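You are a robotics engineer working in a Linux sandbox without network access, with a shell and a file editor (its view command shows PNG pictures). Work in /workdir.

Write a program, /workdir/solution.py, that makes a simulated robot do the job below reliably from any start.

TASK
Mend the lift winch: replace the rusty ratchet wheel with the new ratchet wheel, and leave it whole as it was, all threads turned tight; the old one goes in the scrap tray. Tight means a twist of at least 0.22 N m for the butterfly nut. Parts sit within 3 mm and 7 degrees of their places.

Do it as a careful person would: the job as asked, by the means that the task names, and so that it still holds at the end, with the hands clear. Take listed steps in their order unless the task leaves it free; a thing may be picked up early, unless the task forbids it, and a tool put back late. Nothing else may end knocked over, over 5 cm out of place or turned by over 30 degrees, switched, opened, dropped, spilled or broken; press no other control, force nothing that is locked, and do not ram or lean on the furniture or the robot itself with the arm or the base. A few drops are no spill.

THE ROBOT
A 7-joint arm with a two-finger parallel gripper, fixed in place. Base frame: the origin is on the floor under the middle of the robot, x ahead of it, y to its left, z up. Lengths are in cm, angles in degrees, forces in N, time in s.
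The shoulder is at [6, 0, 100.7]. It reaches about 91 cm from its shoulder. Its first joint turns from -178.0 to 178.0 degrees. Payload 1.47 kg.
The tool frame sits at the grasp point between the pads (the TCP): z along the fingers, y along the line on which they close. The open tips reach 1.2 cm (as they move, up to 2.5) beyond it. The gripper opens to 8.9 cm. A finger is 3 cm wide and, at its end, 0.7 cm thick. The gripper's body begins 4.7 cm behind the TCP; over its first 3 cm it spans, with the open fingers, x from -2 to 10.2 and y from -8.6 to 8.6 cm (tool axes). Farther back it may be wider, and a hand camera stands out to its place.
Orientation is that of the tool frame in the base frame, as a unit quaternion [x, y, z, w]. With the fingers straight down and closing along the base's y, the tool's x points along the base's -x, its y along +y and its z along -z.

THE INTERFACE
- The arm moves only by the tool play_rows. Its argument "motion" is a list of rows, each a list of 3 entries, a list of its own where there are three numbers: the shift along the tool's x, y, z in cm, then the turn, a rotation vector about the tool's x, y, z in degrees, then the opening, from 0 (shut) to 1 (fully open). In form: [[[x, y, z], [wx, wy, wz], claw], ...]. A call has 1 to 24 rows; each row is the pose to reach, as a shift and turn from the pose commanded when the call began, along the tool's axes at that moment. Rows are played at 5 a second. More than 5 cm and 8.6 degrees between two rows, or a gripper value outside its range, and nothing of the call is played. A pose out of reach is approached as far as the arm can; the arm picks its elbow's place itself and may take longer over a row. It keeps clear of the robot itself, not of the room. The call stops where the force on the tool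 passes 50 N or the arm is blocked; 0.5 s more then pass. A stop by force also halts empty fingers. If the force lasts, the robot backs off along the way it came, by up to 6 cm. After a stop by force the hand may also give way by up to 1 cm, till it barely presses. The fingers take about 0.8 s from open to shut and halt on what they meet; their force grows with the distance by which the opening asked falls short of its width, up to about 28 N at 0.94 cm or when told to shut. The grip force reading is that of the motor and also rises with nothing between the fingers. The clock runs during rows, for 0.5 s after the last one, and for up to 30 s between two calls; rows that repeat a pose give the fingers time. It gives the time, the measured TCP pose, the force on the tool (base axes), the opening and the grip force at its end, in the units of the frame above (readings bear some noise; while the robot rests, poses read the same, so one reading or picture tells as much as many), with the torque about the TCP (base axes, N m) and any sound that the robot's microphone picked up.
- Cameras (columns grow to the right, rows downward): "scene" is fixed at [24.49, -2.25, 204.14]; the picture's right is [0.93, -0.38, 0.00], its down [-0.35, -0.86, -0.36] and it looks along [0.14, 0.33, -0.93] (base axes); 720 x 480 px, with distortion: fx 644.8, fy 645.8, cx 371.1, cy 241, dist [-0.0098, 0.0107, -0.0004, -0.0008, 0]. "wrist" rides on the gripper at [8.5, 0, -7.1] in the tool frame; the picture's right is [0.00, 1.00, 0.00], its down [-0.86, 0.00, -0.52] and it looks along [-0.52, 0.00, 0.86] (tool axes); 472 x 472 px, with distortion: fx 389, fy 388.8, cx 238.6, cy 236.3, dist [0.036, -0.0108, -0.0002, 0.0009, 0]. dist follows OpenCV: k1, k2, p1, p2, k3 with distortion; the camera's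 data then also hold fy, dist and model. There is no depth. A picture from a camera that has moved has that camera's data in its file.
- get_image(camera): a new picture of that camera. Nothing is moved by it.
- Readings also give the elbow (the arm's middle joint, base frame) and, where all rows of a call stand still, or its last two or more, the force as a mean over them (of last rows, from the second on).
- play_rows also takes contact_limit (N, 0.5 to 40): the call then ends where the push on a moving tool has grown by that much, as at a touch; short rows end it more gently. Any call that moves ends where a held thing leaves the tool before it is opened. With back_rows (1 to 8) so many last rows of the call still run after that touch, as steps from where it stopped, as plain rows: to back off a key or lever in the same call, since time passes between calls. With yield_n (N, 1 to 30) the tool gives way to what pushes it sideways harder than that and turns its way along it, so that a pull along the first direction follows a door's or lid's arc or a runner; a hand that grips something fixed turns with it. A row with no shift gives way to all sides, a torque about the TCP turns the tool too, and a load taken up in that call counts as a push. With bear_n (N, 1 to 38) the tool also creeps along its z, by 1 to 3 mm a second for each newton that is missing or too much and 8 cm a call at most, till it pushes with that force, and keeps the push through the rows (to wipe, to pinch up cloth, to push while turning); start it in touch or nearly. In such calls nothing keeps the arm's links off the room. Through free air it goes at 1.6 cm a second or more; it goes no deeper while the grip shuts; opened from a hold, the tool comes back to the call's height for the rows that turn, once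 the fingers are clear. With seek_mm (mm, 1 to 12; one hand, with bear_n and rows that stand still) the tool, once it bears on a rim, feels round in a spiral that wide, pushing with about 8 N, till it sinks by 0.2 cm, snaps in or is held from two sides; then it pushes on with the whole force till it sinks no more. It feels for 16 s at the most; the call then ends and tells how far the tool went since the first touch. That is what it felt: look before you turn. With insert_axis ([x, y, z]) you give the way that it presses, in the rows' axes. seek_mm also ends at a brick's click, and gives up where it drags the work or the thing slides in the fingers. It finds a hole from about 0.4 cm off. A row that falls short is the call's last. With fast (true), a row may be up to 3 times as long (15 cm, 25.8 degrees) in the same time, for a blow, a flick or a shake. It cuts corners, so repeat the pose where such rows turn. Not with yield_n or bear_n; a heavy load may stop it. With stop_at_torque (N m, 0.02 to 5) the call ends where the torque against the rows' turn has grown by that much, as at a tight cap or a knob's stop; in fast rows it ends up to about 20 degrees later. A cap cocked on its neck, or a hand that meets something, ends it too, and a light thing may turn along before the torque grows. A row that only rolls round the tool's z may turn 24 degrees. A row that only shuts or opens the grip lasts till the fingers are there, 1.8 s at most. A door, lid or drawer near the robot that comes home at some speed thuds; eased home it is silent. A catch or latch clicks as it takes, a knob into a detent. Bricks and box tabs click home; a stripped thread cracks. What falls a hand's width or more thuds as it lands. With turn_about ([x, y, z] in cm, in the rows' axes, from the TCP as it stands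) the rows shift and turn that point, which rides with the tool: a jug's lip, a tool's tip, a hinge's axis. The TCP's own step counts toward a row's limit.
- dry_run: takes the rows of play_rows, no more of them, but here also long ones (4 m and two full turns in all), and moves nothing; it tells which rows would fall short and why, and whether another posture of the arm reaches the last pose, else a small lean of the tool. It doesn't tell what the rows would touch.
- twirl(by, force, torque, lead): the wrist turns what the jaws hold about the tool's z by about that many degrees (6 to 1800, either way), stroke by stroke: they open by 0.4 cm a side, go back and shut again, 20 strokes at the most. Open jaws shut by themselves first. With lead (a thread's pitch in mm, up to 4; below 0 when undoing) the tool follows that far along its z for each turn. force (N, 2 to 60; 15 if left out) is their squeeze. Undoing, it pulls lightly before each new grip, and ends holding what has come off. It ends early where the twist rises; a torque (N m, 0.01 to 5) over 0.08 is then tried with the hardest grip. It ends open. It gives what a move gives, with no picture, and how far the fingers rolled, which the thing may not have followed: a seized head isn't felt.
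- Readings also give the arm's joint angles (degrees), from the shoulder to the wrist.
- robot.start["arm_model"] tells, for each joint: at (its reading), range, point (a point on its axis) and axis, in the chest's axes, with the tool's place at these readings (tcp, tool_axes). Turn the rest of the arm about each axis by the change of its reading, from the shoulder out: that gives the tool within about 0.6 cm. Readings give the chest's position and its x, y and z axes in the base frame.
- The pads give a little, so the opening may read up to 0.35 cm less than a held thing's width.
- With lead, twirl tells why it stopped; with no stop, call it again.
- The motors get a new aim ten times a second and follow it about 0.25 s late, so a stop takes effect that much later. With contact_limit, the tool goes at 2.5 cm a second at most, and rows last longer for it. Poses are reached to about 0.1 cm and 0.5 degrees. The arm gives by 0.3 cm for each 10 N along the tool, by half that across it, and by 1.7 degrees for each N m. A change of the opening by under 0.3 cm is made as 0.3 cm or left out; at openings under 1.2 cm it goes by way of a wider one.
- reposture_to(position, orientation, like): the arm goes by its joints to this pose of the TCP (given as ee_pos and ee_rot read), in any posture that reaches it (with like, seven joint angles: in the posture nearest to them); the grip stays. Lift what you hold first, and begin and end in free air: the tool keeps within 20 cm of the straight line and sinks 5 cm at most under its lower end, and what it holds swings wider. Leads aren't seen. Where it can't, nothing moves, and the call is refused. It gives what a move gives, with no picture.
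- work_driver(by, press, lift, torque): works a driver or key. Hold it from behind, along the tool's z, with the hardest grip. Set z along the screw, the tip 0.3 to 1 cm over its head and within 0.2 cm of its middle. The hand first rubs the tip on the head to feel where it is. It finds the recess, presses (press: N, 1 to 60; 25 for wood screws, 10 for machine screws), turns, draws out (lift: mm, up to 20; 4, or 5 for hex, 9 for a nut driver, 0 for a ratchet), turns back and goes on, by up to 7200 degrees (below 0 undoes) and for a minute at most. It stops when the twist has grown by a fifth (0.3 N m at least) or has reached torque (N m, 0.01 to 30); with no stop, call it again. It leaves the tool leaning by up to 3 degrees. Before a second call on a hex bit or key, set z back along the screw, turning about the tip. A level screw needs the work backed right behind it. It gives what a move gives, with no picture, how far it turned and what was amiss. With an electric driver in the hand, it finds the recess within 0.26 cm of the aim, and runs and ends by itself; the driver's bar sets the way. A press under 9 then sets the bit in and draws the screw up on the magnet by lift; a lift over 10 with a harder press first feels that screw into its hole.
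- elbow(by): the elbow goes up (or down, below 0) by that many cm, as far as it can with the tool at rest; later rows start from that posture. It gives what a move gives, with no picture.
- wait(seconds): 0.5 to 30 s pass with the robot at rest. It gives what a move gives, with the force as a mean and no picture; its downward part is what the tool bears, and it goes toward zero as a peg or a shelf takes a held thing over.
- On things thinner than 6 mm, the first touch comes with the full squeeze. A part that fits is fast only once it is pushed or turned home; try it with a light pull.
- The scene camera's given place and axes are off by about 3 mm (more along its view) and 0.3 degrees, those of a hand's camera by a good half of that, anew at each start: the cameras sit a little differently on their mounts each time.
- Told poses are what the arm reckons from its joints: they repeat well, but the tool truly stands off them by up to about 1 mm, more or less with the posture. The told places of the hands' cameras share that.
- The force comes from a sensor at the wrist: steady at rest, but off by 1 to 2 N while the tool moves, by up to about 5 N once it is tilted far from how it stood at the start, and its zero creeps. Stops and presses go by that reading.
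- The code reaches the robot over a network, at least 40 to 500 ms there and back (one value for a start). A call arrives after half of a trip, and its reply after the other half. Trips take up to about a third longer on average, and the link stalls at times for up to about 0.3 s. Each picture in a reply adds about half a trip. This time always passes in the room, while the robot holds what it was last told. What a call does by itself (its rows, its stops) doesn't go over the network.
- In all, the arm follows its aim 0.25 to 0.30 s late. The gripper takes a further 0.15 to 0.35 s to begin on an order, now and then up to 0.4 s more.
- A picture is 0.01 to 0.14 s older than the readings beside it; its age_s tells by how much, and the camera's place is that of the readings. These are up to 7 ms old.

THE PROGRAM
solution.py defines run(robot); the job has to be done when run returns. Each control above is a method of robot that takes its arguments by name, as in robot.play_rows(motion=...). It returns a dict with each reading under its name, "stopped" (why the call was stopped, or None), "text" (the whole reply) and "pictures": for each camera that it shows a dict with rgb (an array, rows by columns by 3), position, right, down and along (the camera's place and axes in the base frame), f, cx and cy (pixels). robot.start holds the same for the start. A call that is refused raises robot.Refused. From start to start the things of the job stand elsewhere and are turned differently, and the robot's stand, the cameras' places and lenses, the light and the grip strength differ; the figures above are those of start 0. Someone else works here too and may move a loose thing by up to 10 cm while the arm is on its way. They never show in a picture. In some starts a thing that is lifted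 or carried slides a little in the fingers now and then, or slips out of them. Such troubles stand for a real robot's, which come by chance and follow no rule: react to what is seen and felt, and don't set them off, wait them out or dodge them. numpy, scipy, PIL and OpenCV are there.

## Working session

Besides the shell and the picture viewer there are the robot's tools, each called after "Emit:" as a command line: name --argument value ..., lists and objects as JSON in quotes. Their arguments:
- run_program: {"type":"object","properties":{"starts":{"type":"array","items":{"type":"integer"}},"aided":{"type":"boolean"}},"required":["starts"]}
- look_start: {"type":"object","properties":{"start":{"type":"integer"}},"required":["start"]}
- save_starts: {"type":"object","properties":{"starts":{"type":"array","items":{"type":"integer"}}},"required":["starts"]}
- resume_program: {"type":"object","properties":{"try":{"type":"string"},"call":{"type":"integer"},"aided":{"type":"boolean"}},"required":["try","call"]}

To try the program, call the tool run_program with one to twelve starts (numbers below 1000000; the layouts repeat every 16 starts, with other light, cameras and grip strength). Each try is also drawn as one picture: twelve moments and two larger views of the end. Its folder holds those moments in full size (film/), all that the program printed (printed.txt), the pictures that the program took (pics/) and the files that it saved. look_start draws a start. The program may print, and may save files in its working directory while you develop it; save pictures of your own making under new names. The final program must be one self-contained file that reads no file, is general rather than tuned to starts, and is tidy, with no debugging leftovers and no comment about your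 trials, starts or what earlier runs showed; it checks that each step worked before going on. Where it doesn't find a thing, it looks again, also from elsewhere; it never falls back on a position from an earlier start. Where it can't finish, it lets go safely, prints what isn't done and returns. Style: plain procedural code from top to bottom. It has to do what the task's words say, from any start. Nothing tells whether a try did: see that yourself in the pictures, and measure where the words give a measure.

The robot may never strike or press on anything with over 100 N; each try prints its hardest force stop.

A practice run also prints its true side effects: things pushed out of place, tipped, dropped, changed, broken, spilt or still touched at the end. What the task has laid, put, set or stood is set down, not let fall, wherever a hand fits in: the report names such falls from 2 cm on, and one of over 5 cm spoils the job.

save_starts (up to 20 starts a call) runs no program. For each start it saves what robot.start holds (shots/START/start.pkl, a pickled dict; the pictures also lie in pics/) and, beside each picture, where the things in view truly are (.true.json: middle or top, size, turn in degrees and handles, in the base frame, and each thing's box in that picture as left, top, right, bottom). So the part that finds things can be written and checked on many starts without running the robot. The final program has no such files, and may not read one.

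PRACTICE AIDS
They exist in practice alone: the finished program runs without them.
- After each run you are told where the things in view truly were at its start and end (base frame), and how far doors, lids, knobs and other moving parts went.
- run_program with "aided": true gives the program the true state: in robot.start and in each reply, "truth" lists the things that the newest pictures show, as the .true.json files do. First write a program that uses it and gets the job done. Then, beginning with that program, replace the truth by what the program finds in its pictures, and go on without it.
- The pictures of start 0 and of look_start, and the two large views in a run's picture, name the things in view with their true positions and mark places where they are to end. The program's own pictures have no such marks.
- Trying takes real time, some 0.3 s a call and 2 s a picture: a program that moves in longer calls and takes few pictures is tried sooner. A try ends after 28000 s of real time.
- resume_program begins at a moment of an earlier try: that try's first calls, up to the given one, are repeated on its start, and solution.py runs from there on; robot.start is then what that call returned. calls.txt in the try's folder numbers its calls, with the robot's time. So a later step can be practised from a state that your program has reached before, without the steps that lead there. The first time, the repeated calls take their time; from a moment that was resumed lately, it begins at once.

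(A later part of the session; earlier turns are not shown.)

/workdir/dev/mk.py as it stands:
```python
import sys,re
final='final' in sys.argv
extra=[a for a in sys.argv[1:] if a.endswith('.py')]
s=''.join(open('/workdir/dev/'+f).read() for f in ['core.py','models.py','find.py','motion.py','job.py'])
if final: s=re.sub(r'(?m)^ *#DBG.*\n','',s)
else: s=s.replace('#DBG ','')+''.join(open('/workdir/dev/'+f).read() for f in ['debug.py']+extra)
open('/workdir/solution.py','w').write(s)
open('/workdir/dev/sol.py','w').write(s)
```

```bash
cd /workdir/dev; cat motion.py
```

```text
# ---------------------------------------------------------------- moving the hand
# The job holds the robot, its last reading, the pose and opening last asked for (aim, opening),
# the part in the hand (load) and all that has been found so far.

WIDEST = 8.88
ROOM = 1.6
SHOULDER = np.array([6.0, 0.0, 100.7])


class Trouble(Exception):
    """A step can't be finished."""


class Lost(Exception):
    """A part isn't where it should be, and has to be found and fetched anew."""


def bearing(frame):
    return np.degrees(np.arctan2(frame[1, 3] - SHOULDER[1], frame[0, 3] - SHOULDER[0]))


def overreach(tool):
    """How far the wrist would lie beyond what the arm reaches with ease."""
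    wrist = at(inv(tool), SHOULDER) + 24.7 * Z
    return np.hypot(wrist[2], np.linalg.norm(wrist[:2]) - 7.6) - 64.2


def in_reach(tool):
    return pose(-1.15 * max(overreach(tool), 0) * spin(bearing(tool) * Z) @ X) @ tool


def tool_now(job):
    tool = pose(job.reading['ee_pos'])
    tool[:3, :3] = Rotation.from_quat(job.reading['ee_rot']).as_matrix()
    return tool


def way(job, start, goal, step=4.5):
    """Poses from start to goal. The wrist goes round the way that keeps it off its limits."""
    a, b = (np.append(f[:3, 3], Rotation.from_matrix(f[:3, :3]).as_euler('ZYX', degrees=True)) for f in (start, goal))
    change = np.append(b[:3] - a[:3], wrap(b[3:] - a[3:]))
    if abs(change[3]) > 20:
        unwound = bearing(start) - job.reading['joint angles'][6]
        change[3] = bearing(goal) + wrap(b[3] - bearing(goal)) - unwound - wrap(a[3] - unwound)
    n = int(np.ceil(max(np.linalg.norm(change[:3]) / step, np.abs(change[3:]).sum() / 8, 1e-6)))
    return [pose(v[:3], *v[3:]) for v in np.linspace(a, a + change, n + 1)[1:]]


def play(job, rows, **options):
    """Plays rows of (tool pose, opening) and tells whether they were stopped."""
    stopped = False
    while rows and not stopped:
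        batch, rows, motion = rows[:24], rows[24:], []
        for goal, opening in batch:
            step = inv(job.aim) @ goal
            motion.append([step[:3, 3].round(4).tolist(),
                           Rotation.from_matrix(step[:3, :3]).as_rotvec(degrees=True).round(4).tolist(),
                           float(np.clip(opening / WIDEST, 0, 1))])
        job.reading = job.robot.play_rows(motion=motion, **options)
        job.aim, job.opening = batch[-1]
        stopped = bool(job.reading['stopped'])
        if stopped or apart(job.aim, tool_now(job))[0] > 0.6:
            job.aim = tool_now(job)
        #DBG log_play(job, motion, options)
        if job.load and (job.reading['opening'] < 0.7 * job.load.grip.width or 'left the tool' in str(job.reading['stopped'])):
            part, job.load = job.load, None
            part.frame = job.aim @ part.held
            lose(part)
            set_opening(job, part.grip.width + ROOM)
            raise Lost(f'the {part.name} slipped out of the fingers')
    return stopped


def lose(thing):
    """Forgets where a thing is, and notes where to start looking for it."""
    if thing.frame is not None:
        thing.last_seen = at(thing.frame, thing.middle)
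    thing.frame, thing.mounted = None, False


def rest(job):
    """Stands still for a moment; gives the force and the torque."""
    play(job, [(job.aim, job.opening)] * 3)
    return np.array(job.reading['wrist_force']), np.array(job.reading['torque'])


def set_opening(job, opening):
    play(job, [(job.aim, opening)])
    return job.reading['opening']


def glide(job, poses, opening=None):
    """Moves through free air, and keeps the aim in step with where the arm arrives."""
    if play(job, [(tool, job.opening if opening is None else opening) for tool in poses]):
        rest(job)
        raise Trouble('the arm was stopped on its way')
    job.aim = pose(0.3 * (tool_now(job) - job.aim)[:3, 3]) @ job.aim


def creep(job, goal, limit, step=0.25):
    """Moves slowly in a straight line and tells whether a touch of limit N stopped it."""
    start = job.aim
    stopped = play(job, [(tool, job.opening) for tool in way(job, start, goal, step)], contact_limit=limit)
    if stopped:
        line = (goal - start)[:3, 3]
        on_line = pose(line * (line @ (job.aim - goal)[:3, 3]) / max(line @ line, 1e-9)) @ goal
        if apart(on_line, job.aim)[0] < 0.6:
            job.aim = on_line
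    return stopped


def raise_elbow(job):
    """Brings the elbow back up; turns of the wrist let it wander."""
    job.reading = job.robot.elbow(by=15)
    job.aim = pose(0.5 * (tool_now(job) - job.aim)[:3, 3]) @ job.aim


def ease_arm(job):
    """Takes the empty hand up and the arm back to its plain posture, if it has wandered from that."""
    angles = job.reading['joint angles']
    if abs(angles[2]) > 35 or abs(angles[4]) > 60 or angles[5] < 10:
        up = raised(job.aim, max(job.winch[2, 3] + 24 - job.aim[2, 3], 0))
        glide(job, way(job, job.aim, in_reach(up)))
        turn = np.clip(wrap(bearing(up) - yaw_of(up)), -120, 120)
        goal = in_reach(hand(up[:3, 3], bearing(up) - turn))
        glide(job, way(job, job.aim, goal))
        try:
            job.reading = job.robot.reposture_to(position=goal[:3, 3].tolist(), like=[bearing(goal), 20, 0, 100, 0, 60, turn],
                                                 orientation=Rotation.from_matrix(goal[:3, :3]).as_quat().tolist())
            job.aim = tool_now(job)
        except job.robot.Refused:
            #DBG traceback.print_exc(file=LOG)
            raise_elbow(job)
        #DBG print('eased', angles, brief(job))


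def hand_boxes(opening):
    """The hand as boxes in the tool frame: (lowest corner, highest corner)."""
    half, tip = opening / 2, tip_depth(opening)
    return [([-1.6, -half - 0.9, -5], [1.6, half + 0.9, tip]), ([-1.7, -half - 1.5, -5], [1.7, half + 1.5, tip - 1.5]),
            ([-2, -half - 2.8, -5], [2, half + 2.8, tip - 3.4]), ([-2.2, -half - 4.3, -12], [2.2, half + 4.3, tip - 4.9]),
            ([0, -2.6, -30], [10.8, 2.6, -4.6]), ([-7.5, -6, -40], [5, 6, -7.7])]


@cache
def hand_corners(opening):
    return np.vstack([lattice(*zip(low, high)) for low, high in hand_boxes(opening)])


def load_box(part):
    points = at(part.held, part.body)
    return points.min(axis=0) - 0.3, points.max(axis=0) + [0.3, 0.3, 1.0]


def others(job, but=None):
    """The things whose places are known, but for one and for what the hand holds."""
    return [thing for thing in job.things if thing.frame is not None and thing is not but and thing is not job.load]


def obstacles(job, but=None):
    return np.vstack([job.card, at(job.winch, job.base['points']), *(at(t.frame, t.body) for t in others(job, but))])


def clearance(points, tool, boxes):
    local = at(inv(tool), points)
    return min(np.linalg.norm(np.maximum(np.maximum(low - local, local - high), 0), axis=1).min() for low, high in boxes)


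def travel(job, goal, opening=None):
    """Takes the hand up, across and down to the goal, high enough to clear all that is known."""
    opening = job.opening if opening is None else opening
    boxes = hand_boxes(max(opening, job.reading['opening'])) + ([load_box(job.load)] if job.load else [])
    points = obstacles(job)
    for height in job.winch[2, 3] + np.arange(10, 36):
        start, end = (in_reach(raised(tool, max(height - tool[2, 3], 0))) for tool in (job.aim, goal))
        if min(clearance(points, tool, boxes) for tool in [start] + way(job, start, end, 1.5)) > 1.5:
            break
    step = 1.8 if job.load else 4.5
    if start[2, 3] > job.aim[2, 3] + 0.3:
        glide(job, way(job, job.aim, start, 0.8 * step))
    down = [end] + way(job, end, goal, 0.8 * step) if end[2, 3] > goal[2, 3] + 0.3 else way(job, end, goal)
    glide(job, way(job, job.aim, end, step) + down, opening)


def handiest(job, tools, opening, but=None):
    """Which of the tool poses leaves the most room, within reach and with little turning or leaning."""
    points, boxes = obstacles(job, but), hand_boxes(opening)

    def cost(tool):
        turn = wrap(yaw_of(tool) - bearing(tool))
        return (-10 * min(clearance(points, tool, boxes), 2.5) + 40 * max(overreach(tool), 0)
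                + 0.02 * abs(turn - wrap(yaw_of(job.aim) - bearing(job.aim))) + 0.4 * max(abs(turn) - 140, 0)
                + 0.4 * (180 - lean_of(tool)))
    return int(np.argmin([cost(tool) for tool in tools]))
```

```bash
cd /workdir/dev; sed -n 1,400p job.py
```

```text
# ---------------------------------------------------------------- getting to know the bench

CELL = 0.5
GRID = (200, 120)
CELLS = lattice(CELL * np.arange(GRID[0]) - 55, CELL * np.arange(GRID[1]) - 25, [0])
FLAT = [1, 1, 0, 0, 0, 8]
FREE = [1, 1, 1, 8, 8, 8]


def cells_of(job, points):
    """The rows and columns of the table's map under some points."""
    index = np.round((at(inv(job.winch), points) - CELLS[0])[..., :2] / CELL).astype(int)
    return tuple(np.moveaxis(np.clip(index, 0, np.array(GRID) - 1), -1, 0))


def grown(mask, by):
    size = 2 * round(by / CELL) + 1
    return cv2.dilate(mask.astype(np.uint8), cv2.getStructuringElement(cv2.MORPH_ELLIPSE, (size, size))) > 0


def filled(mask):
    """The convex hull of a mask."""
    out = np.zeros(GRID, np.uint8)
    return cv2.fillConvexPoly(out, cv2.convexHull(cv2.findNonZero(mask.astype(np.uint8))), 1) > 0 if mask.any() else mask


def cells_under(job, points):
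    mask = np.zeros(GRID, bool)
    mask[cells_of(job, points)] = True
    return filled(mask)


def cells_showing(job, view, colour):
    cells = at(job.winch, CELLS)
    near = np.linalg.norm(cells - view['camera'][:3, 3], axis=1) < view['focal'][0] / 3.5
    return (near & (shows(view, colour, cells) > 0)).reshape(GRID)


def look(job):
    """A picture from the hand's camera. What it shows of the bare table goes into the map."""
    picture = job.robot.get_image(camera='wrist')['pictures']['wrist']
    job.view = make_view(picture, job.fix, moved(fingers(job.reading['opening']), tool_now(job))['solids'])
    #DBG log_look(job, picture)
    if job.tint is not None:
        paint(job.view, job.tint)
        job.table |= cells_showing(job, job.view, 'table') & ~job.behind
    return job.view


def find_winch(job, whole):
    """Finds the winch roughly, in the scene camera or from around the robot, and then from right above."""
    heights = np.arange(job.aim[2, 3] - 56, job.aim[2, 3] - 14, 2)
    home = raised(job.aim, 3)
    for swing in (0, 40, -40, 80, -80, 0):
        goal = pose(SHOULDER) @ pose(yaw=np.clip(bearing(home) + swing, -100, 100) - bearing(home)) @ pose(-SHOULDER) @ home
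        glide(job, way(job, job.aim, goal), WIDEST)
        frame, merit = spot_winch(make_view(job.robot.get_image(camera='scene')['pictures']['scene']), whole, heights)
        if merit < 0.45:
            frame, merit = spot_winch(look(job), whole, heights)
        #DBG print('rough winch', show(frame), merit)
        if merit > 0.45:
            over = frame @ hand([0, 0, 32], 90)
            glide(job, way(job, job.aim, in_reach(raised(over, max(job.aim[2, 3] - over[2, 3], 0)))))
            raise_elbow(job)
            frame, merit = spot_winch(look(job), whole, frame[2, 3] + np.arange(-8, 9, 2))
            #DBG print('near winch', show(frame), merit)
            if merit > 0.5:
                job.winch = frame
                return
    raise Trouble("the winch can't be seen")


def measure_winch(job, whole, views, height_slack):
    """Fits the winch and the camera's place on the hand to views from all round the spindle."""
    for reaches in ((10, 7, 5, 3), (4, 2.5, 1.5, 1.5)):
        job.winch, edges = fit(views, whole.shape, job.winch, [1, 1, height_slack, 0, 0, 3], reaches,
                               camera_slack=[0.3, 0.3, 0.3, 0.5, 0.5, 0.5])
    job.fix = inv(views[0]['told']) @ views[0]['camera']
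    #DBG print('winch', show(job.winch), edges, 'fix', show(job.fix))
    if edges < 0.4:
        raise Trouble("the winch can't be measured")
    for part in job.things:
        if part.mounted:
            part.frame = job.winch @ part.seat


def shift_winch(job, shift):
    """Corrects the place of the winch and of all that is on it."""
    job.winch = pose(shift) @ job.winch
    for part in job.things:
        if part.mounted:
            part.frame = pose(shift) @ part.frame


def map_bench(job, views):
    """Maps the bare table, and the card that leans back behind the winch."""
    beside = at(job.winch, [[x, y, 0] for x in range(-14, 15) for y in range(-9, 10) if abs(x) > 10 or abs(y) > 7])
    samples = []
    for view in views:
        pixels = project(view, beside[~hidden(beside, view['camera'][:3, 3], view['screen'])])
        samples.append(sample(tints(view), pixels[None])[0][in_frame(view, pixels)])
    job.tint = np.median(np.vstack(samples), axis=0)
    paper = np.zeros(GRID, bool)
    for view in views:
        paint(view, job.tint)
        job.table |= cells_showing(job, view, 'table')
        paper |= cells_showing(job, view, 'paper')
    paper &= ~job.table & (CELLS[:, 1] > 8).reshape(GRID)
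    count, labels, sizes, _ = cv2.connectedComponentsWithStats(paper.astype(np.uint8))
    card = filled(np.isin(labels, [k for k in range(1, count) if sizes[k, cv2.CC_STAT_AREA] * CELL ** 2 > 40]))
    depth = CELL * np.cumsum(card, axis=1)
    job.behind = grown(depth > 0, 0.5)
    job.table &= ~job.behind
    points = (CELLS + np.outer(np.minimum(2 * depth, 27), Z)).reshape(*GRID, 3)
    job.card = at(job.winch, points[::3][card[::3] & (depth[::3] < 16)])
    #DBG log_map(job, 'map', card)


def survey(job):
    """Finds and measures the winch, maps the bench, and finds the new wheel and the tray."""
    whole = make_winch([job.guard, job.crank, job.guard_nut, job.crank_nut])
    find_winch(job, whole)
    views = []
    for heading, height in ((225, 30), (180, 19), (90, 19), (0, 19), (-45, 30)):
        glide(job, way(job, job.aim, in_reach(job.winch @ hand([0, 0, height], heading))))
        views.append(look(job))
    measure_winch(job, whole, views, 1)
    map_bench(job, views)
    read_wings(job, job.crank_nut, views)
    feel_height(job, job.crank_nut)
    measure_winch(job, whole, views, 0)
    for nut in (job.crank_nut, job.guard_nut):
        read_wings(job, nut, views)
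    for loose in (job.new_wheel, job.tray):
        frame, merit = max((find_upright(job, view, loose) for view in views), key=merit_of)
        #DBG print(loose.name, show(frame), merit)
        loose.frame, loose.last_seen = frame if merit > 0.6 else None, job.winch[:3, 3]
        if loose.frame is None:
            hunt(job, loose)


def feel_height(job, nut):
    """Touches a seated nut's hub, which tells the winch's height."""
    touches = [nut.frame @ hand([0, 0, NUT_TOUCH], heading) for heading in (0, 180)]
    touch = touches[handiest(job, touches, 1.3, nut)]
    travel(job, raised(touch, 2.2), 1.3)
    if not creep(job, raised(touch, -1.2), 3.5, 0.15) or abs(job.aim[2, 3] - touch[2, 3]) > 1.1:
        raise Trouble("the winch isn't as high as it looks")
    #DBG print('felt', tool_now(job)[2, 3] - touch[2, 3])
    shift_winch(job, (tool_now(job) - touch)[2, 3] * Z)
    glide(job, [raised(job.aim, 1.5)])


def read_wings(job, nut, views, rise=0.0):
    """Measures how a nut stands on its thread, and tells whether it's there."""
    seat = raised(job.winch @ nut.seat, rise)
    frame, edges = max((fit(views, nut.shape, seat @ pose(yaw=yaw), [0.05, 0.05, 0.3, 0, 0, 10], (4, 2.5, 1.5))
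                        for yaw in range(0, 180, 12)), key=merit_of)
    #DBG print('read wings', nut.name, show(inv(seat) @ frame), round(edges, 2))
    nut.frame = pose(seat[:3, 3], yaw_of(frame))
    return edges > 0.35


# ---------------------------------------------------------------- choosing a grip
# A grip is the tool's pose in the part's frame and the part's width between the pads.
# It is plain if the part can be put on the winch in it.

TILTS = np.array([hand([0, 0, 0], 0, pitch) @ pose(roll=roll) for pitch in range(-65, 26, 5) for roll in range(-45, 46, 15)])


def best_tilt(part, held, width):
    """How best to set a held part down: the hand's tilt, how far the part stays over the table when the
    fingers touch it first, and a cost that counts this and the lean that is left."""
    level_out = part.upright @ inv(held)
    tilts = np.vstack([[pose(yaw=-yaw_of(level_out)) @ level_out], TILTS])
    ups = tilts[:, 2, :3].T
    heights, lowest = hand_corners(width) @ ups, (at(held, part.body) @ ups).min(axis=0)
    gaps = np.maximum(lowest - heights[:8].min(axis=0), 0)
    costs = np.degrees(np.arccos(np.clip(level_out[2, :3] @ ups, -1, 1))) + 8 * gaps
    costs += 200 * ((gaps > 1.4) | (heights[8:].min(axis=0) < lowest - gaps - 0.05))
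    return tilts[costs.argmin()], gaps[costs.argmin()], costs.min()


def pinches(job, part):
    """The ways in which the pads could close on a part as it lies: cost, tool pose and width."""
    for middle, axis, width in part.pinches:
        corners, tip = hand_corners(width), tip_depth(width)
        for across in np.outer((1, -1), part.frame[:3, :3] @ axis):
            slope = np.degrees(np.arcsin(np.clip(across[2], -1, 1)))
            heading = np.degrees(np.arctan2(across[1], across[0])) + 90
            for swing, pitch, roll in lattice((0, -18, 18, -36, 36), (-45, -35, -25, -12, 0, 12, 25, 33), sorted({-round(slope, -1), 0})):
                jaws = pose(at(part.frame, middle), heading + swing, roll=roll) @ hand([0, 0, 0], 0, pitch)
                if abs(roll) > 40 or abs(roll + slope) > 25 or overreach(jaws @ pose(-2 * Z)) > 0:
                    continue
                for aside, _, depth in lattice((-1.1, -0.7, 0, 0.7, 1.1), [0], (0.3, 0.45, 0.7, 1.2)):
                    tool = jaws @ pose([aside, 0, depth - tip])
                    held, room = inv(tool) @ part.frame, at(tool, corners)[:, 2].min() - job.winch[2, 3]
                    x, y, z = at(held, part.body).T
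                    bulge = np.abs(y[(np.abs(x) < 1.7) & (z < tip + 0.1)]).max(initial=0) - width / 2
                    if room > -0.1 and abs(bulge) < 0.45 and z.min() > -4:
                        cost = (max(best_tilt(part, held, width)[2], 10) + 10 * abs(bulge) + 1.5 * abs(swing) + 0.1 * (180 - lean_of(tool))
                                - 20 * min(1.5 - abs(aside), depth, 0.8) - 20 * min(room, 0.2)
                                + 0.3 * max(abs(wrap(yaw_of(tool) - bearing(tool))) - 140, 0))
                        yield cost, tool, width


def best_pinch(job, part):
    """The grip by which a part that lies askew or hemmed in is best taken to stand it up, if there is one."""
    points, solids = obstacles(job, part), solids_of(known(job, part))
    for cost, tool, width in sorted(pinches(job, part), key=lambda pinch: pinch[0]):
        corners = at(tool, np.vstack([hand_corners(width), hand_corners(width + ROOM)]))
        if (all(clearance(points, raised(tool, up), hand_boxes(width + ROOM)) > 0.05 + 0.08 * up for up in (0, 2, 4))
                and not hidden(corners, corners + 0.01 * Z, solids).any()):
            #DBG print('pinch', part.name, show(tool), width, 'in hand', at(inv(tool) @ part.frame, part.middle).round(2), np.round(best_tilt(part, inv(tool) @ part.frame, width)[1:], 1), round(cost))
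            return SimpleNamespace(tool=inv(part.frame) @ tool, width=width, plain=False)
    #DBG print('pinch', part.name, 'none')
    return None


def choose_grip(job, part):
    """Settles on a plain grip if the part stands upright with room round it, else on a pinch."""
    tools = [part.frame @ grip for grip in part.grips]
    best = handiest(job, tools, part.width + ROOM, part)
    part.grip = SimpleNamespace(tool=part.grips[best], width=part.width, plain=True)
    upright = min(lean_of(part.frame), lean_of(part.frame @ inv(part.upright))) < 12
    if part.pinches and not part.mounted and not (upright and clearance(obstacles(job, part), tools[best], hand_boxes(part.width + ROOM)) > 0.1):
        pinch = best_pinch(job, part)
        if pinch is None and not upright:
            raise Trouble(f"the {part.name} lies where the fingers can't get at it")
        part.grip = pinch or part.grip


# ---------------------------------------------------------------- finding loose things

def known(job, but):
    """The shapes, poses and colours of all the things that have been found, but for one."""
    out = [(job.base, job.winch, 'blue')] + [(t.shape, t.frame, t.spots[0][0]) for t in others(job, but)]
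    return out + ([(job.load.shape, tool_now(job) @ job.load.held, job.load.spots[0][0])] if job.load else [])


def solids_of(things):
    return [planes for shape, frame, _ in things for planes in moved(shape, frame)['solids']]


def unclaimed(job, loose, places):
    """Which of the places aren't taken by another thing of the same kind."""
    twins = [at(t.frame, t.middle) for t in others(job, loose) if t.size == loose.size]
    return np.all([np.linalg.norm(places - twin, axis=-1) > 1.8 for twin in twins + [SHOULDER]], axis=0)


def vetted(job, loose, found):
    return found if found[0] is not None and unclaimed(job, loose, at(found[0], loose.middle)) else (None, 0.0)


def find_upright(job, view, loose):
    """Searches one view for a thing that stands on the table."""
    places = at(job.winch, CELLS[grown(job.table, 1 + 0.7 * loose.size).ravel() & np.any(np.abs(CELLS) > [8.5, 6, 0], axis=1)])
    return vetted(job, loose, search_upright([view], loose, places[unclaimed(job, loose, places)], FLAT, known(job, loose)))


def find_askew(job, views, loose):
    """Searches several views for a thing that lies any way up, on the table or on the winch."""
    near_winch = np.all(np.abs(CELLS) < [11, 9, 1], axis=1)
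    on_bench = grown(job.table, 1 + 0.7 * loose.size).ravel() | near_winch
    places = at(job.winch, np.vstack([CELLS[on_bench if z < loose.size else near_winch] + z * Z for z in np.arange(0.7, 14, 0.5)]))
    colour, things = loose.spots[0][0], known(job, loose)
    places = places[(np.sum([shows(view, colour, places) for view in views], axis=0) > 1) & unclaimed(job, loose, places)]
    solids, alike = solids_of(things), solids_of([other for other in things if other[2] == colour])
    refuted, plain = np.zeros((2, len(places)), bool)
    for view in views:
        eye = view['camera'][:3, 3]
        seen = in_frame(view, project(view, places)) & ~hidden(places, eye, solids + view['screen'])
        refuted |= seen & (cv2.dilate(view['colours'][colour], np.ones((7, 7)))[indices(view, project(view, places))] == 0)
        plain |= seen & (shows(view, colour, places) > 0) & ~hidden(2 * places - eye, eye, alike, -0.3)
    refuted |= hidden(places, places + 0.01, solids, -0.3)
    rolls = [spin(90 * X), spin(-90 * X), spin(180 * X), loose.upright[:3, :3]]
    turns = np.vstack([rolls * 100, Rotation.random(400, random_state=0).as_matrix()])
    return max((vetted(job, loose, search(views, loose, scattered(loose, places[some & ~refuted], turns, 16000), FREE, things))
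                for some in (plain, ~plain)), key=merit_of)


def close_look(job, loose, views=()):
    """Goes over a loose thing and measures it there: as standing on the table or, with earlier views,
    as lying any way. Tells whether it's there."""
    for _ in range(4):
        choose_grip(job, loose)
        before = loose.frame
        travel(job, in_reach(raised(before @ loose.grip.tool, 6)), job.opening if job.load else loose.grip.width + ROOM)
        view, things = look(job), known(job, loose)
        if views:
            views = [*views, view]
            found = search(views, loose, np.array([before] * 30), FREE, things)
        else:
            found = search([view], loose, np.array([before] * 30), FLAT, things)
            if merit_of(found) < 0.75:
                found = max(found, find_upright(job, view, loose), key=merit_of)
        frame, merit = found
        #DBG print('close', loose.name, len(views), show(frame), round(merit, 2), truth_of(job, loose))
        if merit < (0.52 if views else 0.62):
            break
        loose.frame = min((frame @ pose(yaw=turn) for turn in range(0, 360, loose.period)), key=lambda twin: apart(twin, before)[1])
        shift, angle = apart(loose.frame, before)
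        if shift < 1.5 and angle < 10:
            return True
    lose(loose)
    return False


def hunt(job, loose, upright=True):
    """Finds a thing: where it was, or else from round that place and then from all along the bench.
    Unless it is taken to stand upright, it is measured from several sides."""
    if upright and loose.frame is not None and close_look(job, loose):
        return
    lose(loose)
    x, y, _ = at(inv(job.winch), loose.last_seen)
    for x, y in [(x, np.clip(y, -3, 3))] + sorted(((u, 0) for u in (-27, -9, 8, 24)), key=lambda stand: abs(stand[0] - x)):
        views = []
        for heading in sorted((0, 90, 180), reverse=abs(wrap(yaw_of(inv(job.winch) @ job.aim))) > 90):
            stand = job.winch @ pose([x, y, 0], heading) @ hand([3, 0, 22])
            travel(job, in_reach(stand), job.opening if job.load else WIDEST)
            views.append(look(job))
            frame, merit = find_upright(job, views[-1], loose) if upright else (None, 0.0)
            #DBG print('hunt', loose.name, show(frame), round(merit, 2), truth_of(job, loose))
            loose.frame = frame if merit > 0.62 else None
            if loose.frame is not None and close_look(job, loose):
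                return
        frame, merit = find_askew(job, views, loose)
        #DBG print('askew', loose.name, show(frame), round(merit, 2), truth_of(job, loose))
        loose.frame = frame if merit > 0.52 else None
        if loose.frame is not None and close_look(job, loose, views):
            return
    raise Trouble(f"the {loose.name} can't be found")


def note_seat(job, part):
    """Counts a part that has turned up on its seat as mounted."""
    off = inv(job.winch @ part.seat) @ part.frame
    turn = yaw_of(off) - (0 if part.threaded else wrap(yaw_of(off), part.period))
    seated = job.winch @ part.seat @ pose(np.clip(off[2, 3], 0, THREAD * part.threaded) * Z, turn)
    shift, angle = apart(seated, part.frame)
    if shift < 0.35 and angle < 8:
        part.frame, part.mounted = seated, True


# ---------------------------------------------------------------- taking and laying down

def centred(part, held):
    """A part's pose in the hand, with what the pads fix put right: its middle and, if it's flat, its turn."""
    off = held @ part.grip.tool
    turn, pitch, _ = Rotation.from_matrix(off[:3, :3]).as_euler('ZYX', degrees=True)
    return pose(off[:3, 3] * [1, 0, 1]) @ pose(pitch=pitch) @ pose(yaw=turn if part.round else 0) @ inv(part.grip.tool)


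def close_on(job, part):
    """Lowers the open hand round a part and shuts it; tells whether it has the part's width."""
    goal, opening = part.frame @ part.grip.tool, part.grip.width + ROOM
    up = unit(Z - goal[2, 1] * goal[:3, 1])
    if part.mounted:
        travel(job, raised(goal, 3.5), opening)
    glide(job, way(job, job.aim, pose((2.2 if part.grip.plain else 5) * up) @ goal, 2.5))
    blocked = creep(job, goal, 4, 0.4) and job.aim[2, 3] > goal[2, 3] + 0.25
    held = inv(tool_now(job)) @ part.frame
    job.free_force = np.array(job.reading['wrist_force'])
    if blocked or abs(set_opening(job, 0) - part.grip.width) > (0.25 if part.grip.plain else 0.4 * part.grip.width):
        #DBG print('no grip', part.name, blocked, brief(job))
        set_opening(job, opening)
        return False
    job.load, part.held, part.grip.width = part, centred(part, held), job.reading['opening']
    return True


def side_push(job):
    """What pushes the hand sideways."""
    return (rest(job)[0] - job.free_force) * [1, 1, 0]


def lift(job, part):
    """Lifts the gripped part clear, straight up and without forcing it."""
    top = job.aim[2, 3] + part.entry + 0.3
    for _ in range(8):
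        eased = pose(0.015 * side_push(job)) @ job.aim
        #DBG print('draw', part.name, brief(job))
        if not creep(job, raised(eased, top - eased[2, 3]), 9, 0.45):
            part.mounted = False
            return
    part.mounted = True
    raise Trouble(f"the {part.name} doesn't come off")


def measure_load(job, view):
    """Measures how the part sits in the fingers: it may have slid or tipped. Tells whether it shows clearly."""
    part, tool = job.load, tool_now(job)
    local = seen_from(view, tool)
    held, edges = fit([local], part.shape, part.held, [0.3, 0.3, 0, 0, 0, 2], (4, 2.5, 1.5))
    for pitch, aside in ((0, 0), (-8, 0), (8, 0), (0, -0.6), (0, 0.6), (-18, 0), (18, 0)):
        for slide in (0, 0.3, 0.6, 0.9):
            guess = pose(aside * X - slide * tool[2, :3]) @ pose(2 * Z, pitch=pitch) @ pose(-2 * Z) @ part.held
            other, other_edges = fit([local], part.shape, guess, [0.3, 0.3, 0.3, 0, 5, 2])
```

```bash
cd /workdir/dev; sed -n 400,800p job.py; cat debug.py drop.py
```

```text
            other, other_edges = fit([local], part.shape, guess, [0.3, 0.3, 0.3, 0, 5, 2])
            if other_edges > edges + 0.08:
                held, edges = other, other_edges
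        if edges > 0.5:
            break
    #DBG print('held', part.name, 'was', show(part.held), 'now', show(held), round(edges, 2), truth_of(job, part))
    if edges > 0.35:
        part.held = centred(part, held)
    return edges > 0.35


def free_spot(job, part):
    """A near place where a part can lie with room round it, well off the card and the table's edge."""
    bare = job.table.copy()
    for other in others(job):
        bare &= ~cells_under(job, at(other.frame, other.body))
    bare[[0, -1]] = bare[:, [0, -1]] = False
    bench = filled(bare)
    bench[cells_of(job, job.card)] = False
    room, inland = (CELL * cv2.distanceTransform(mask.astype(np.uint8), cv2.DIST_L2, 5) for mask in (bare, bench))
    places = at(job.winch, CELLS[(room > 1.5).ravel()][::2])
    points, boxes = obstacles(job), hand_boxes(part.grip.width + ROOM)
    tilt, gap, _ = best_tilt(part, part.held, part.grip.width)
    headings = yaw_of(job.aim) + np.array([0, 90, -90, 180]) if lean_of(tilt) > 150 else bearing(job.aim) + np.array([90, -90, 120, -120])
    for least in (3.3, 2.2, 1.3, 0.7):
        for heading in headings:
            lying = raised(resting(part, pose(yaw=heading) @ tilt @ part.held), gap)
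            footprint = at(lying, part.body[::6])
            cells = cells_of(job, footprint + places[:, None])
            margin, safety = room[cells].min(axis=1), inland[cells].min(axis=1)
            distance = np.linalg.norm(places + footprint.mean(axis=0) - job.aim[:3, 3], axis=1)
            for k in np.argsort(distance - 1.5 * np.minimum(margin, 5) - 2.5 * np.minimum(safety, 9)):
                tool = pose(places[k]) @ lying @ inv(part.held)
                if (margin[k] > least and overreach(raised(tool, 6)) < 0 and abs(wrap(yaw_of(tool) - bearing(tool))) < 150
                        and clearance(points, tool, boxes) > max(least - 0.8, 0.6)):
                    return pose(places[k]) @ lying
    raise Trouble(f'there is no room to lay the {part.name} down')


def still_free(job, view, part, spot):
    """Tells whether the table is bare round a spot, as far as the view shows it, and corrects the map."""
    index = np.flatnonzero(grown(cells_under(job, at(spot, part.body)), 1.5) & job.table)
    cells = at(job.winch, CELLS[index])
    low, high = load_box(part)
    cover = moved(solid(oblong(low[0], high[0], low[1], high[1]), low[2], high[2]), tool_now(job))['solids']
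    cover += solids_of(known(job, part))
    pixels = project(view, cells)
    seen = in_frame(view, pixels) & (pixels[:, 1] < view['centre'][1] + 25) & ~hidden(cells, view['camera'][:3, 3], cover)
    taken = seen & (shows(view, 'table', cells) + shows(view, 'shade', cells) == 0)
    #DBG print('still free', seen.sum(), taken.sum())
    if taken.sum() * CELL ** 2 < 3:
        return True
    job.table.flat[index[taken]] = False
    return False


def lay_down(job, spot):
    """Lowers the part in the hand onto a spot and lets go; tells whether it came to rest there."""
    part = job.load
    goal = spot @ inv(part.held)
    glide(job, way(job, job.aim, raised(goal, 3), 3))
    touched = creep(job, raised(goal, -0.8), 3.5, 0.3)
    #DBG print('lay', part.name, touched, job.aim[2, 3] - goal[2, 3], truth_of(job, part))
    if not touched or job.aim[2, 3] > goal[2, 3] + 1.2:
        glide(job, way(job, job.aim, raised(goal, 6), 3))
        return False
    job.load, part.frame = None, spot
    set_opening(job, part.grip.width + ROOM)
    return True


def park(job, part):
    """Stands the part in the hand on a free spot of the table."""
    for _ in range(5):
        spot = free_spot(job, part)
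        travel(job, raised(spot @ inv(part.held), 6))
        view = look(job)
        measure_load(job, view)
        if still_free(job, view, part, spot):
            if lay_down(job, spot):
                standing = resting(part, pose(yaw=yaw_of(spot)) @ part.upright)
                part.frame = pose([*at(spot, part.middle)[:2], job.winch[2, 3]]) @ standing
                return
            job.table &= ~cells_under(job, at(spot, part.body))
    raise Trouble(f"the {part.name} can't be laid down")


def scrap(job, part):
    """Lays the part in the hand into the tray, and checks that it lies there."""
    tray, tilt = job.tray, pose(yaw=-yaw_of(job.aim)) @ job.aim
    for _ in range(3):
        hunt(job, tray)
        spot = pose(at(tray.frame, 0.4 * Z)) @ resting(part, pose(yaw=yaw_of(job.aim)) @ tilt @ part.held)
        if lay_down(job, in_reach(spot @ inv(part.held)) @ part.held):
            hunt(job, tray)
            inside = np.all(np.abs(at(inv(tray.frame) @ part.frame, part.middle)[:2]) < [5, 3.5])
            #DBG print('scrapped', inside, shows(job.view, 'rust', at(part.frame, part.spots[0][1])).mean())
            if not inside or shows(job.view, 'rust', at(part.frame, part.spots[0][1])).mean() < 0.3:
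                lose(part)
                raise Lost(f"the {part.name} isn't in the tray")
            return
    raise Trouble(f"the {part.name} can't be laid in the tray")


# ---------------------------------------------------------------- putting parts on

def feel_in(job, part, seat, depth):
    """Lowers the part in the hand to depth over its seat. Where it catches, it follows the side push
    or tries a little to one side. Gives the height over the seat that it has reached."""
    tries = [radius * spin(angle * Z) @ X for radius, step in ((0.1, 90), (0.19, 45)) for angle in range(0, 360, step)]
    centre = shift = np.zeros(3)
    for attempt in range(24):
        goal = pose(shift) @ seat @ inv(part.held)
        if attempt == 0:
            glide(job, way(job, job.aim, raised(goal, part.entry + 1.0), 2))
            job.free_force = np.array(job.reading['wrist_force'])
        creep(job, raised(goal, min(job.aim[2, 3] - goal[2, 3] + 0.3, part.entry + 0.9)), 15, 0.3)
        creep(job, raised(goal, depth - 0.4), 4 if depth else 7, 0.3)
        gap = tool_now(job)[2, 3] - goal[2, 3]
        #DBG print('feel', part.name, attempt, shift.round(2), round(gap, 2), 'err', (tool_now(job) - goal)[:2, 3].round(2), brief(job), truth_of(job, part))
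        if gap > depth + 0.15 and attempt % 4 == 0:
            measure_load(job, look(job))
            gap = (tool_now(job) @ part.held)[2, 3] - seat[2, 3]
        if gap < depth + 0.15:
            break
        push = side_push(job)
        if np.linalg.norm(push) > 1.3:
            shift = shift + push * np.clip(0.022, 0.05 / np.linalg.norm(push), 0.1 / np.linalg.norm(push))
            centre = shift if gap < part.entry - 0.3 else centre
        elif tries:
            shift = centre + job.winch[:3, :3] @ tries.pop(0)
        else:
            break
    return gap


def put_on(job, part, depth):
    """Brings the part in the hand over its seat, lowers it to depth over the seat and lets go."""
    seats = [job.winch @ part.seat @ pose(yaw=turn) for turn in range(0, 360, part.period)]
    seat = seats[handiest(job, [seat @ inv(part.held) for seat in seats], part.width + ROOM)]
    travel(job, raised(seat, 2.8 if depth else 11.4 - part.seat[2, 3]) @ inv(part.held))
    if not measure_load(job, look(job)) or lean_of(seat @ inv(part.held) @ inv(job.aim)) > 15:
        park(job, part)
        raise Lost(f"the {part.name} doesn't sit well in the fingers")
    if feel_in(job, part, seat, depth) > max(depth + 0.15, part.entry - 1.0):
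        creep(job, raised(job.aim, 2), 15)
        park(job, part)
        raise Lost(f"the {part.name} doesn't go on")
    job.load, part.frame, part.mounted = None, raised(seat, depth), True
    set_opening(job, 1.3 if depth else part.width + ROOM)


def check_seated(job, part):
    """Looks whether a part sits on its seat."""
    part.frame = pose((job.winch @ part.seat)[:3, 3], yaw_of(part.frame))
    glide(job, way(job, job.aim, raised(job.aim, 7), 3.5))
    view, cover = look(job), moved(job.base, job.winch)['solids']
    frame, edges = max((fit([view], part.shape, raised(part.frame, rise), [0.1, 0.1, 0.5, 2, 2, 3], cover=cover)
                        for rise in (0, 0.5, 1.0, 1.8)), key=merit_of)
    #DBG print('seated', part.name, show(inv(part.frame) @ frame), round(edges, 2), truth_of(job, part))
    shift, angle = apart(frame, part.frame)
    if edges < 0.4 or shift > 0.45 or angle > 5:
        lose(part)
        raise Lost(f"the {part.name} isn't on its seat")


# ---------------------------------------------------------------- the butterfly nuts

NUT_TOUCH = 3.62
THREAD = 0.76
PITCH = 0.125
TIGHT = 0.33


def roll_rows(tool, angle, step, opening):
    """Rows that turn the hand about the upright by an angle, anticlockwise from above."""
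    count = max(int(np.ceil(abs(angle) / step)), 1)
    return [(tool @ pose(yaw=-a), opening) for a in np.linspace(0, angle, count + 1)[1:]]


def turn_left(job, sense):
    """How far the wrist has still to go in a stroke."""
    return 90 - sense * wrap(yaw_of(job.aim) - bearing(job.aim))


def rise_of(job, nut):
    return nut.frame[2, 3] - (job.winch @ nut.seat)[2, 3]


def grip_wings(job, nut, sense):
    """Lets go, winds the wrist back and grips the wings anew, just over the hub."""
    for _ in range(3):
        heading = bearing(nut.frame) + sense * (wrap(sense * (yaw_of(nut.frame) - bearing(nut.frame)) + 50, 180) - 50)
        goal = hand(nut.frame[:3, 3] + (NUT_TOUCH + 0.13) * Z, heading)
        rows = []
        if apart(job.aim, goal)[0] > 0.5 or lean_of(job.aim) < 179:
            travel(job, raised(goal, 1.6), 1.3)
        else:
            up = hand(goal[:3, 3] + 1.4 * Z, yaw_of(job.aim))
            rows = [(job.aim, 1.3), (up, 1.3)]
            rows += roll_rows(up, heading - bearing(up) - wrap(yaw_of(up) - bearing(up)), 23.9, 1.3)
        if job.reading['elbow'][2] < job.elbow_top - 2.5:
            play(job, rows)
            raise_elbow(job)
            job.elbow_top, rows = job.reading['elbow'][2], []
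        stopped = play(job, rows + [(raised(goal, 1.4), 1.3), (raised(goal, 0.5), 1.3), (goal, 1.3), (goal, 0)])
        push = job.reading['wrist_force'][2] - job.free_force[2]
        #DBG print('wings', nut.name, round(rise_of(job, nut), 2), nut.frame[:2, 3].round(2), brief(job))
        if not stopped and abs(job.reading['opening'] - nut.width) < 0.2 and push < 14:
            if push > 3:
                nut.frame = raised(nut.frame, 0.03 * push)
                play(job, [(raised(goal, 0.03 * push), 0)])
            return
        set_opening(job, 2.2)
        glide(job, way(job, job.aim, raised(goal, 6), 3))
        if not read_wings(job, nut, [look(job)], rise_of(job, nut)):
            break
    lose(nut)
    raise Lost(f"the {nut.name} isn't on its thread")


def turn_nut(job, nut, angle, step, **options):
    """Turns the gripped nut, anticlockwise from above, and follows its thread. Tells whether it was stopped.
    In a long stroke the nut draws the hand round its true axis, which corrects the winch's place."""
    before, start = yaw_of(job.aim), tool_now(job)
    stopped = play(job, roll_rows(job.aim, angle, step, 0), **options)
    turned = angle + wrap(yaw_of(job.aim) - before - angle)
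    rise = np.clip(rise_of(job, nut) + PITCH * turned / 360, 0, THREAD + 0.1)
    if abs(turned) > 150 and rise < THREAD - 0.05:
        shift_winch(job, 0.6 * ((start + tool_now(job)) / 2 - nut.frame)[:3, 3] * [1, 1, 0])
    nut.frame = pose(at(job.winch @ nut.seat, rise * Z), yaw_of(job.aim))
    return stopped


def start_strokes(job, nut):
    """Brings the open fingers over a nut; gives the torque that the wrist reads with nothing to turn."""
    if apart(job.aim, nut.frame)[0] > 5:
        travel(job, hand(nut.frame[:3, 3] + (NUT_TOUCH + 1.8) * Z, yaw_of(job.aim)), 1.3)
    job.free_force, torque = rest(job)
    job.elbow_top = job.reading['elbow'][2]
    return torque[2]


def unscrew(job, nut):
    """Turns a nut up its thread until it lifts off, and keeps hold of it."""
    start_strokes(job, nut)
    for stroke in range(24):
        grip_wings(job, nut, 1)
        if stroke == 0:
            turn_nut(job, nut, 36, 6)
        turn_nut(job, nut, turn_left(job, 1), 23.9)
        gripped = job.aim
        if rise_of(job, nut) > THREAD - 0.05 and not creep(job, raised(gripped, 0.9), 4, 0.15):
            nut.grip = SimpleNamespace(tool=nut.grips[0], width=nut.width, plain=True)
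            job.load, nut.mounted, nut.held = nut, False, centred(nut, inv(gripped) @ nut.frame)
            return
    raise Trouble(f"the {nut.name} doesn't come off")


def snug_up(job, nut, zero):
    """Turns on in small steps until the nut stands hard against its seat; tells whether it does."""
    for _ in range(36):
        #DBG print('snug', round(job.reading['torque'][2] - zero, 2), round(yaw_of(tool_now(job)), 1), end='; ')
        if job.reading['torque'][2] - zero > TIGHT and rest(job)[1][2] - zero > TIGHT:
            #DBG print(brief(job), truth_of(job, nut))
            return True
        turn_nut(job, nut, -1.5, 1.5)
    return False


def tighten(job, nut):
    """Turns a nut down its thread until it's tight."""
    zero = start_strokes(job, nut)
    for _ in range(22):
        grip_wings(job, nut, -1)
        near = rise_of(job, nut) < 0.16
        stopped = turn_nut(job, nut, -turn_left(job, -1), 9 if near else 23.9, stop_at_torque=0.12 if near else 0.25)
        seating = (stopped and near) or abs(job.reading['torque'][2] - zero) > 0.09
        if seating and snug_up(job, nut, zero):
            set_opening(job, 1.3)
            return
    raise Trouble(f"the {nut.name} doesn't get tight")


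# ---------------------------------------------------------------- the job

def take(job, part):
    """Takes a part from the winch or the bench. One that has to be pinched is first stood up on the table."""
    upright = True
    for _ in range(7):
        ease_arm(job)
        if not part.mounted:
            hunt(job, part, upright)
            note_seat(job, part)
        if part.mounted and part.threaded:
            return unscrew(job, part)
        if part.mounted:
            choose_grip(job, part)
        upright = close_on(job, part)
        if not upright:
            lose(part)
            continue
        lift(job, part)
        if part.grip.plain or part is job.rusty_wheel:
            return
        park(job, part)
    raise Trouble(f"the {part.name} can't be gripped")


def remove(job, part):
    """Takes a part off the winch: the rusty wheel goes into the tray, the others onto the table."""
    take(job, part)
    (scrap if part is job.rusty_wheel else park)(job, part)


def install(job, part):
    """Puts a part onto the winch; a nut is turned tight."""
    if part.frame is None:
        ease_arm(job)
        hunt(job, part)
        note_seat(job, part)
    if not part.mounted:
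        take(job, part)
        put_on(job, part, THREAD * part.threaded)
    if part.threaded:
        tighten(job, part)
    check_seated(job, part)


def see_through(job, step, part):
    """Does a step, and begins it anew where the part gets away."""
    for _ in range(7):
        try:
            return step(job, part)
        except Lost as why:
            print(f'Beginning the step anew: {why}.')
    raise Trouble(f'the {part.name} keeps getting away')


def withdraw(job):
    """Lays down what the hand still holds and takes the hand clear."""
    try:
        if job.load and not job.load.mounted:
            park(job, job.load)
    except (Trouble, Lost, job.robot.Refused):
        if job.load:
            job.load = None
            creep(job, raised(job.aim, -20), 4, 0.5)
    job.load = None
    set_opening(job, min(job.reading['opening'] + ROOM, WIDEST))
    if job.winch is not None:
        clear = in_reach(raised(job.aim, max(job.winch[2, 3] + 28 - job.aim[2, 3], 0)))
        play(job, [(tool, job.opening) for tool in way(job, job.aim, clear)])


def new_job(robot):
    job = SimpleNamespace(robot=robot, reading=robot.start, opening=robot.start['opening'], load=None, fix=np.eye(4),
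                          winch=None, base=base_shape(), tint=None, table=np.zeros(GRID, bool), card=np.zeros((0, 3)),
                          crank_nut=make_nut("crank's nut", [0, 0, 8.8]), guard_nut=make_nut("guard's nut", [4.6, 0, 5.9]),
                          crank=make_crank(), guard=make_guard(), tray=make_tray(),
                          rusty_wheel=make_wheel('rusty wheel', 'rust'), new_wheel=make_wheel('new wheel', 'grey'))
    job.aim = tool_now(job)
    job.things = [job.crank_nut, job.crank, job.guard_nut, job.guard, job.rusty_wheel, job.new_wheel, job.tray]
    for part in job.things[:5]:
        part.mounted = True
    return job


def run(robot):
    job = new_job(robot)
    steps = [(remove, part) for part in (job.crank_nut, job.crank, job.guard_nut, job.guard, job.rusty_wheel)]
    steps += [(install, part) for part in (job.new_wheel, job.guard, job.guard_nut, job.crank, job.crank_nut)]
    try:
        survey(job)
        while steps:
            #DBG print('=====', steps[0][0].__name__, steps[0][1].name, job.reading['time'])
            see_through(job, *steps[0])
            steps.pop(0)
        print('The new wheel is in, the rusty one is in the tray, and both nuts are tight.')
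    except (Trouble, robot.Refused) as why:
        #DBG traceback.print_exc(file=LOG)
        print(f'Stopped: {why}. Not done: ' + ', '.join(f'{step.__name__} the {part.name}' for step, part in steps) + '.')
    withdraw(job)


import pickle, sys, traceback
np.set_printoptions(precision=2, suppress=True, linewidth=200)
COUNT=[0]; LAST=[]
import builtins, os
LOG=sys.stdout if os.getcwd().endswith('/dev') else open('log.txt','a',buffering=1)
def print(*a,**k):
    builtins.print(*a,**k,file=LOG)
    if LOG is not sys.stdout and str(a[0]).startswith(('Stopped','The new','Beginning')): builtins.print(*a,**k)
def brief(job):
    r=job.reading
    return f"t={r['time']} p={r['ee_pos']} yaw={yaw_of(tool_now(job)):.1f} F={r['wrist_force']} T={r['torque']} op={r['opening']} j={np.round(r['joint angles']).astype(int).tolist()}".replace(', ',',')
def show(fr):
    if fr is None: return 'None'
    return f"{np.round(fr[:3,3],2)} ypr {np.round(Rotation.from_matrix(fr[:3,:3]).as_euler('ZYX',degrees=True),1)}"
def truth_of(job,part):
    key={'crank':'crank','ratchet guard':'guard','new wheel':'new','rusty wheel':'rusty','scrap tray':'tray'}.get(part.name,'nut')
    return [(t.get('centre'), t['yaw'], t.get('tilt')) for t in job.reading.get('truth', []) if key in t['name']] or ''
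def log_play(job,motion,options):
    r=job.reading
    extra=[l for l in r['text'].split('\n') if not l.split(':')[0] in ('time','ee_pos','ee_rot','wrist_force','torque','opening','grip_force','joint angles','elbow','chest position','chest axes') and not l.startswith('joints allow') and not l.startswith('truth')]
    with open('plays.txt','a') as f:
        f.write(f"{len(motion)} {options} {brief(job)} err={(tool_now(job)-job.aim)[:3,3].round(2)} load={job.load.name if job.load else None} {extra}\n")
    for l in extra:
        if 'force on the tool changed' not in l and 'torque grew' not in l and 'mean' not in l and 'stops so far' not in l: print('   !!', r['time'], l[:200])
def log_look(job,picture):
    COUNT[0]+=1
    state={k:v for k,v in job.reading.items() if k!='pictures'}
    know=dict(winch=job.winch,fix=job.fix,tint=job.tint,table=job.table,card=job.card,load=job.load.name if job.load else None,things={t.name:dict(frame=t.frame,mounted=t.mounted,held=getattr(t,'held',None),grip=getattr(t,'grip',None)) for t in job.things})
    pickle.dump(dict(pictures={'wrist':picture},state=state,know=know),open(f'v{COUNT[0]:02d}.pkl','wb'))
    cv2.imwrite(f'v{COUNT[0]:02d}.jpg',picture['rgb'][:,:,::-1],[1,92])
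    print(f'   [v{COUNT[0]:02d}] t={job.reading["time"]}')
def log_map(job,name,card):
    im=np.dstack([card*200,job.table*160,card*200]).astype(np.uint8).transpose(1,0,2)[::-1]
    cv2.imwrite(name+'.png',cv2.resize(im,None,fx=3,fy=3,interpolation=cv2.INTER_NEAREST))

SEED=1
PLAN=[('crank_nut',4),('crank',3),('guard_nut',1),('guard',2),('rusty_wheel',2)]
def run(robot):
    job=new_job(robot)
    rng=np.random.default_rng(int(abs(sum(robot.start['ee_pos'])*1000+robot.start['pictures']['scene']['f']*10))+SEED)
    try:
        survey(job)
        for name,count in PLAN:
            part=getattr(job,name)
            print('=====',name,job.reading['time'])
            for k in range(count):
                try:
                    ease_arm(job)
                    take(job,part)
                    over=rng.random()<0.4
                    xy=[rng.uniform(-7,7),rng.uniform(-2,6)] if over else [rng.choice([-1,1])*rng.uniform(11,17),rng.uniform(-3,4)]
                    if not over and xy[0]>0: xy[0]=rng.uniform(10,14)
                    z=(15.5 if over else rng.uniform(9,13))
                    pitch=0 if (over or rng.random()<0.3) else -rng.uniform(15,50)
                    heading=yaw_of(job.aim) if pitch==0 else bearing(job.aim)+rng.uniform(-60,60)
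                    goal=in_reach(hand(at(job.winch,xy+[z]),heading,pitch)@pose(roll=rng.uniform(-35,35) if pitch else 0))
                    travel(job,goal)
                    print('DROP',name,k,np.round(xy+[z,pitch],1),job.reading['time'])
                    robot.play_rows(motion=[[[0,0,0],[0,0,0],min(1,(part.grip.width+2.5)/8.88)]]*3)
                    play(job,[(job.aim,0)])
                    print('not dropped?')
                except Lost as why:
                    print('Lost',why)
            see_through(job,remove,part)
            print('RECOVERED',name,job.reading['time'],truth_of(job,part))
    except (Trouble, robot.Refused) as why:
        traceback.print_exc(file=LOG)
        print('Stopped',why)
    withdraw(job)
```

```bash
cd /workdir/dev; python3 mk.py
```

```text
(no output)
```

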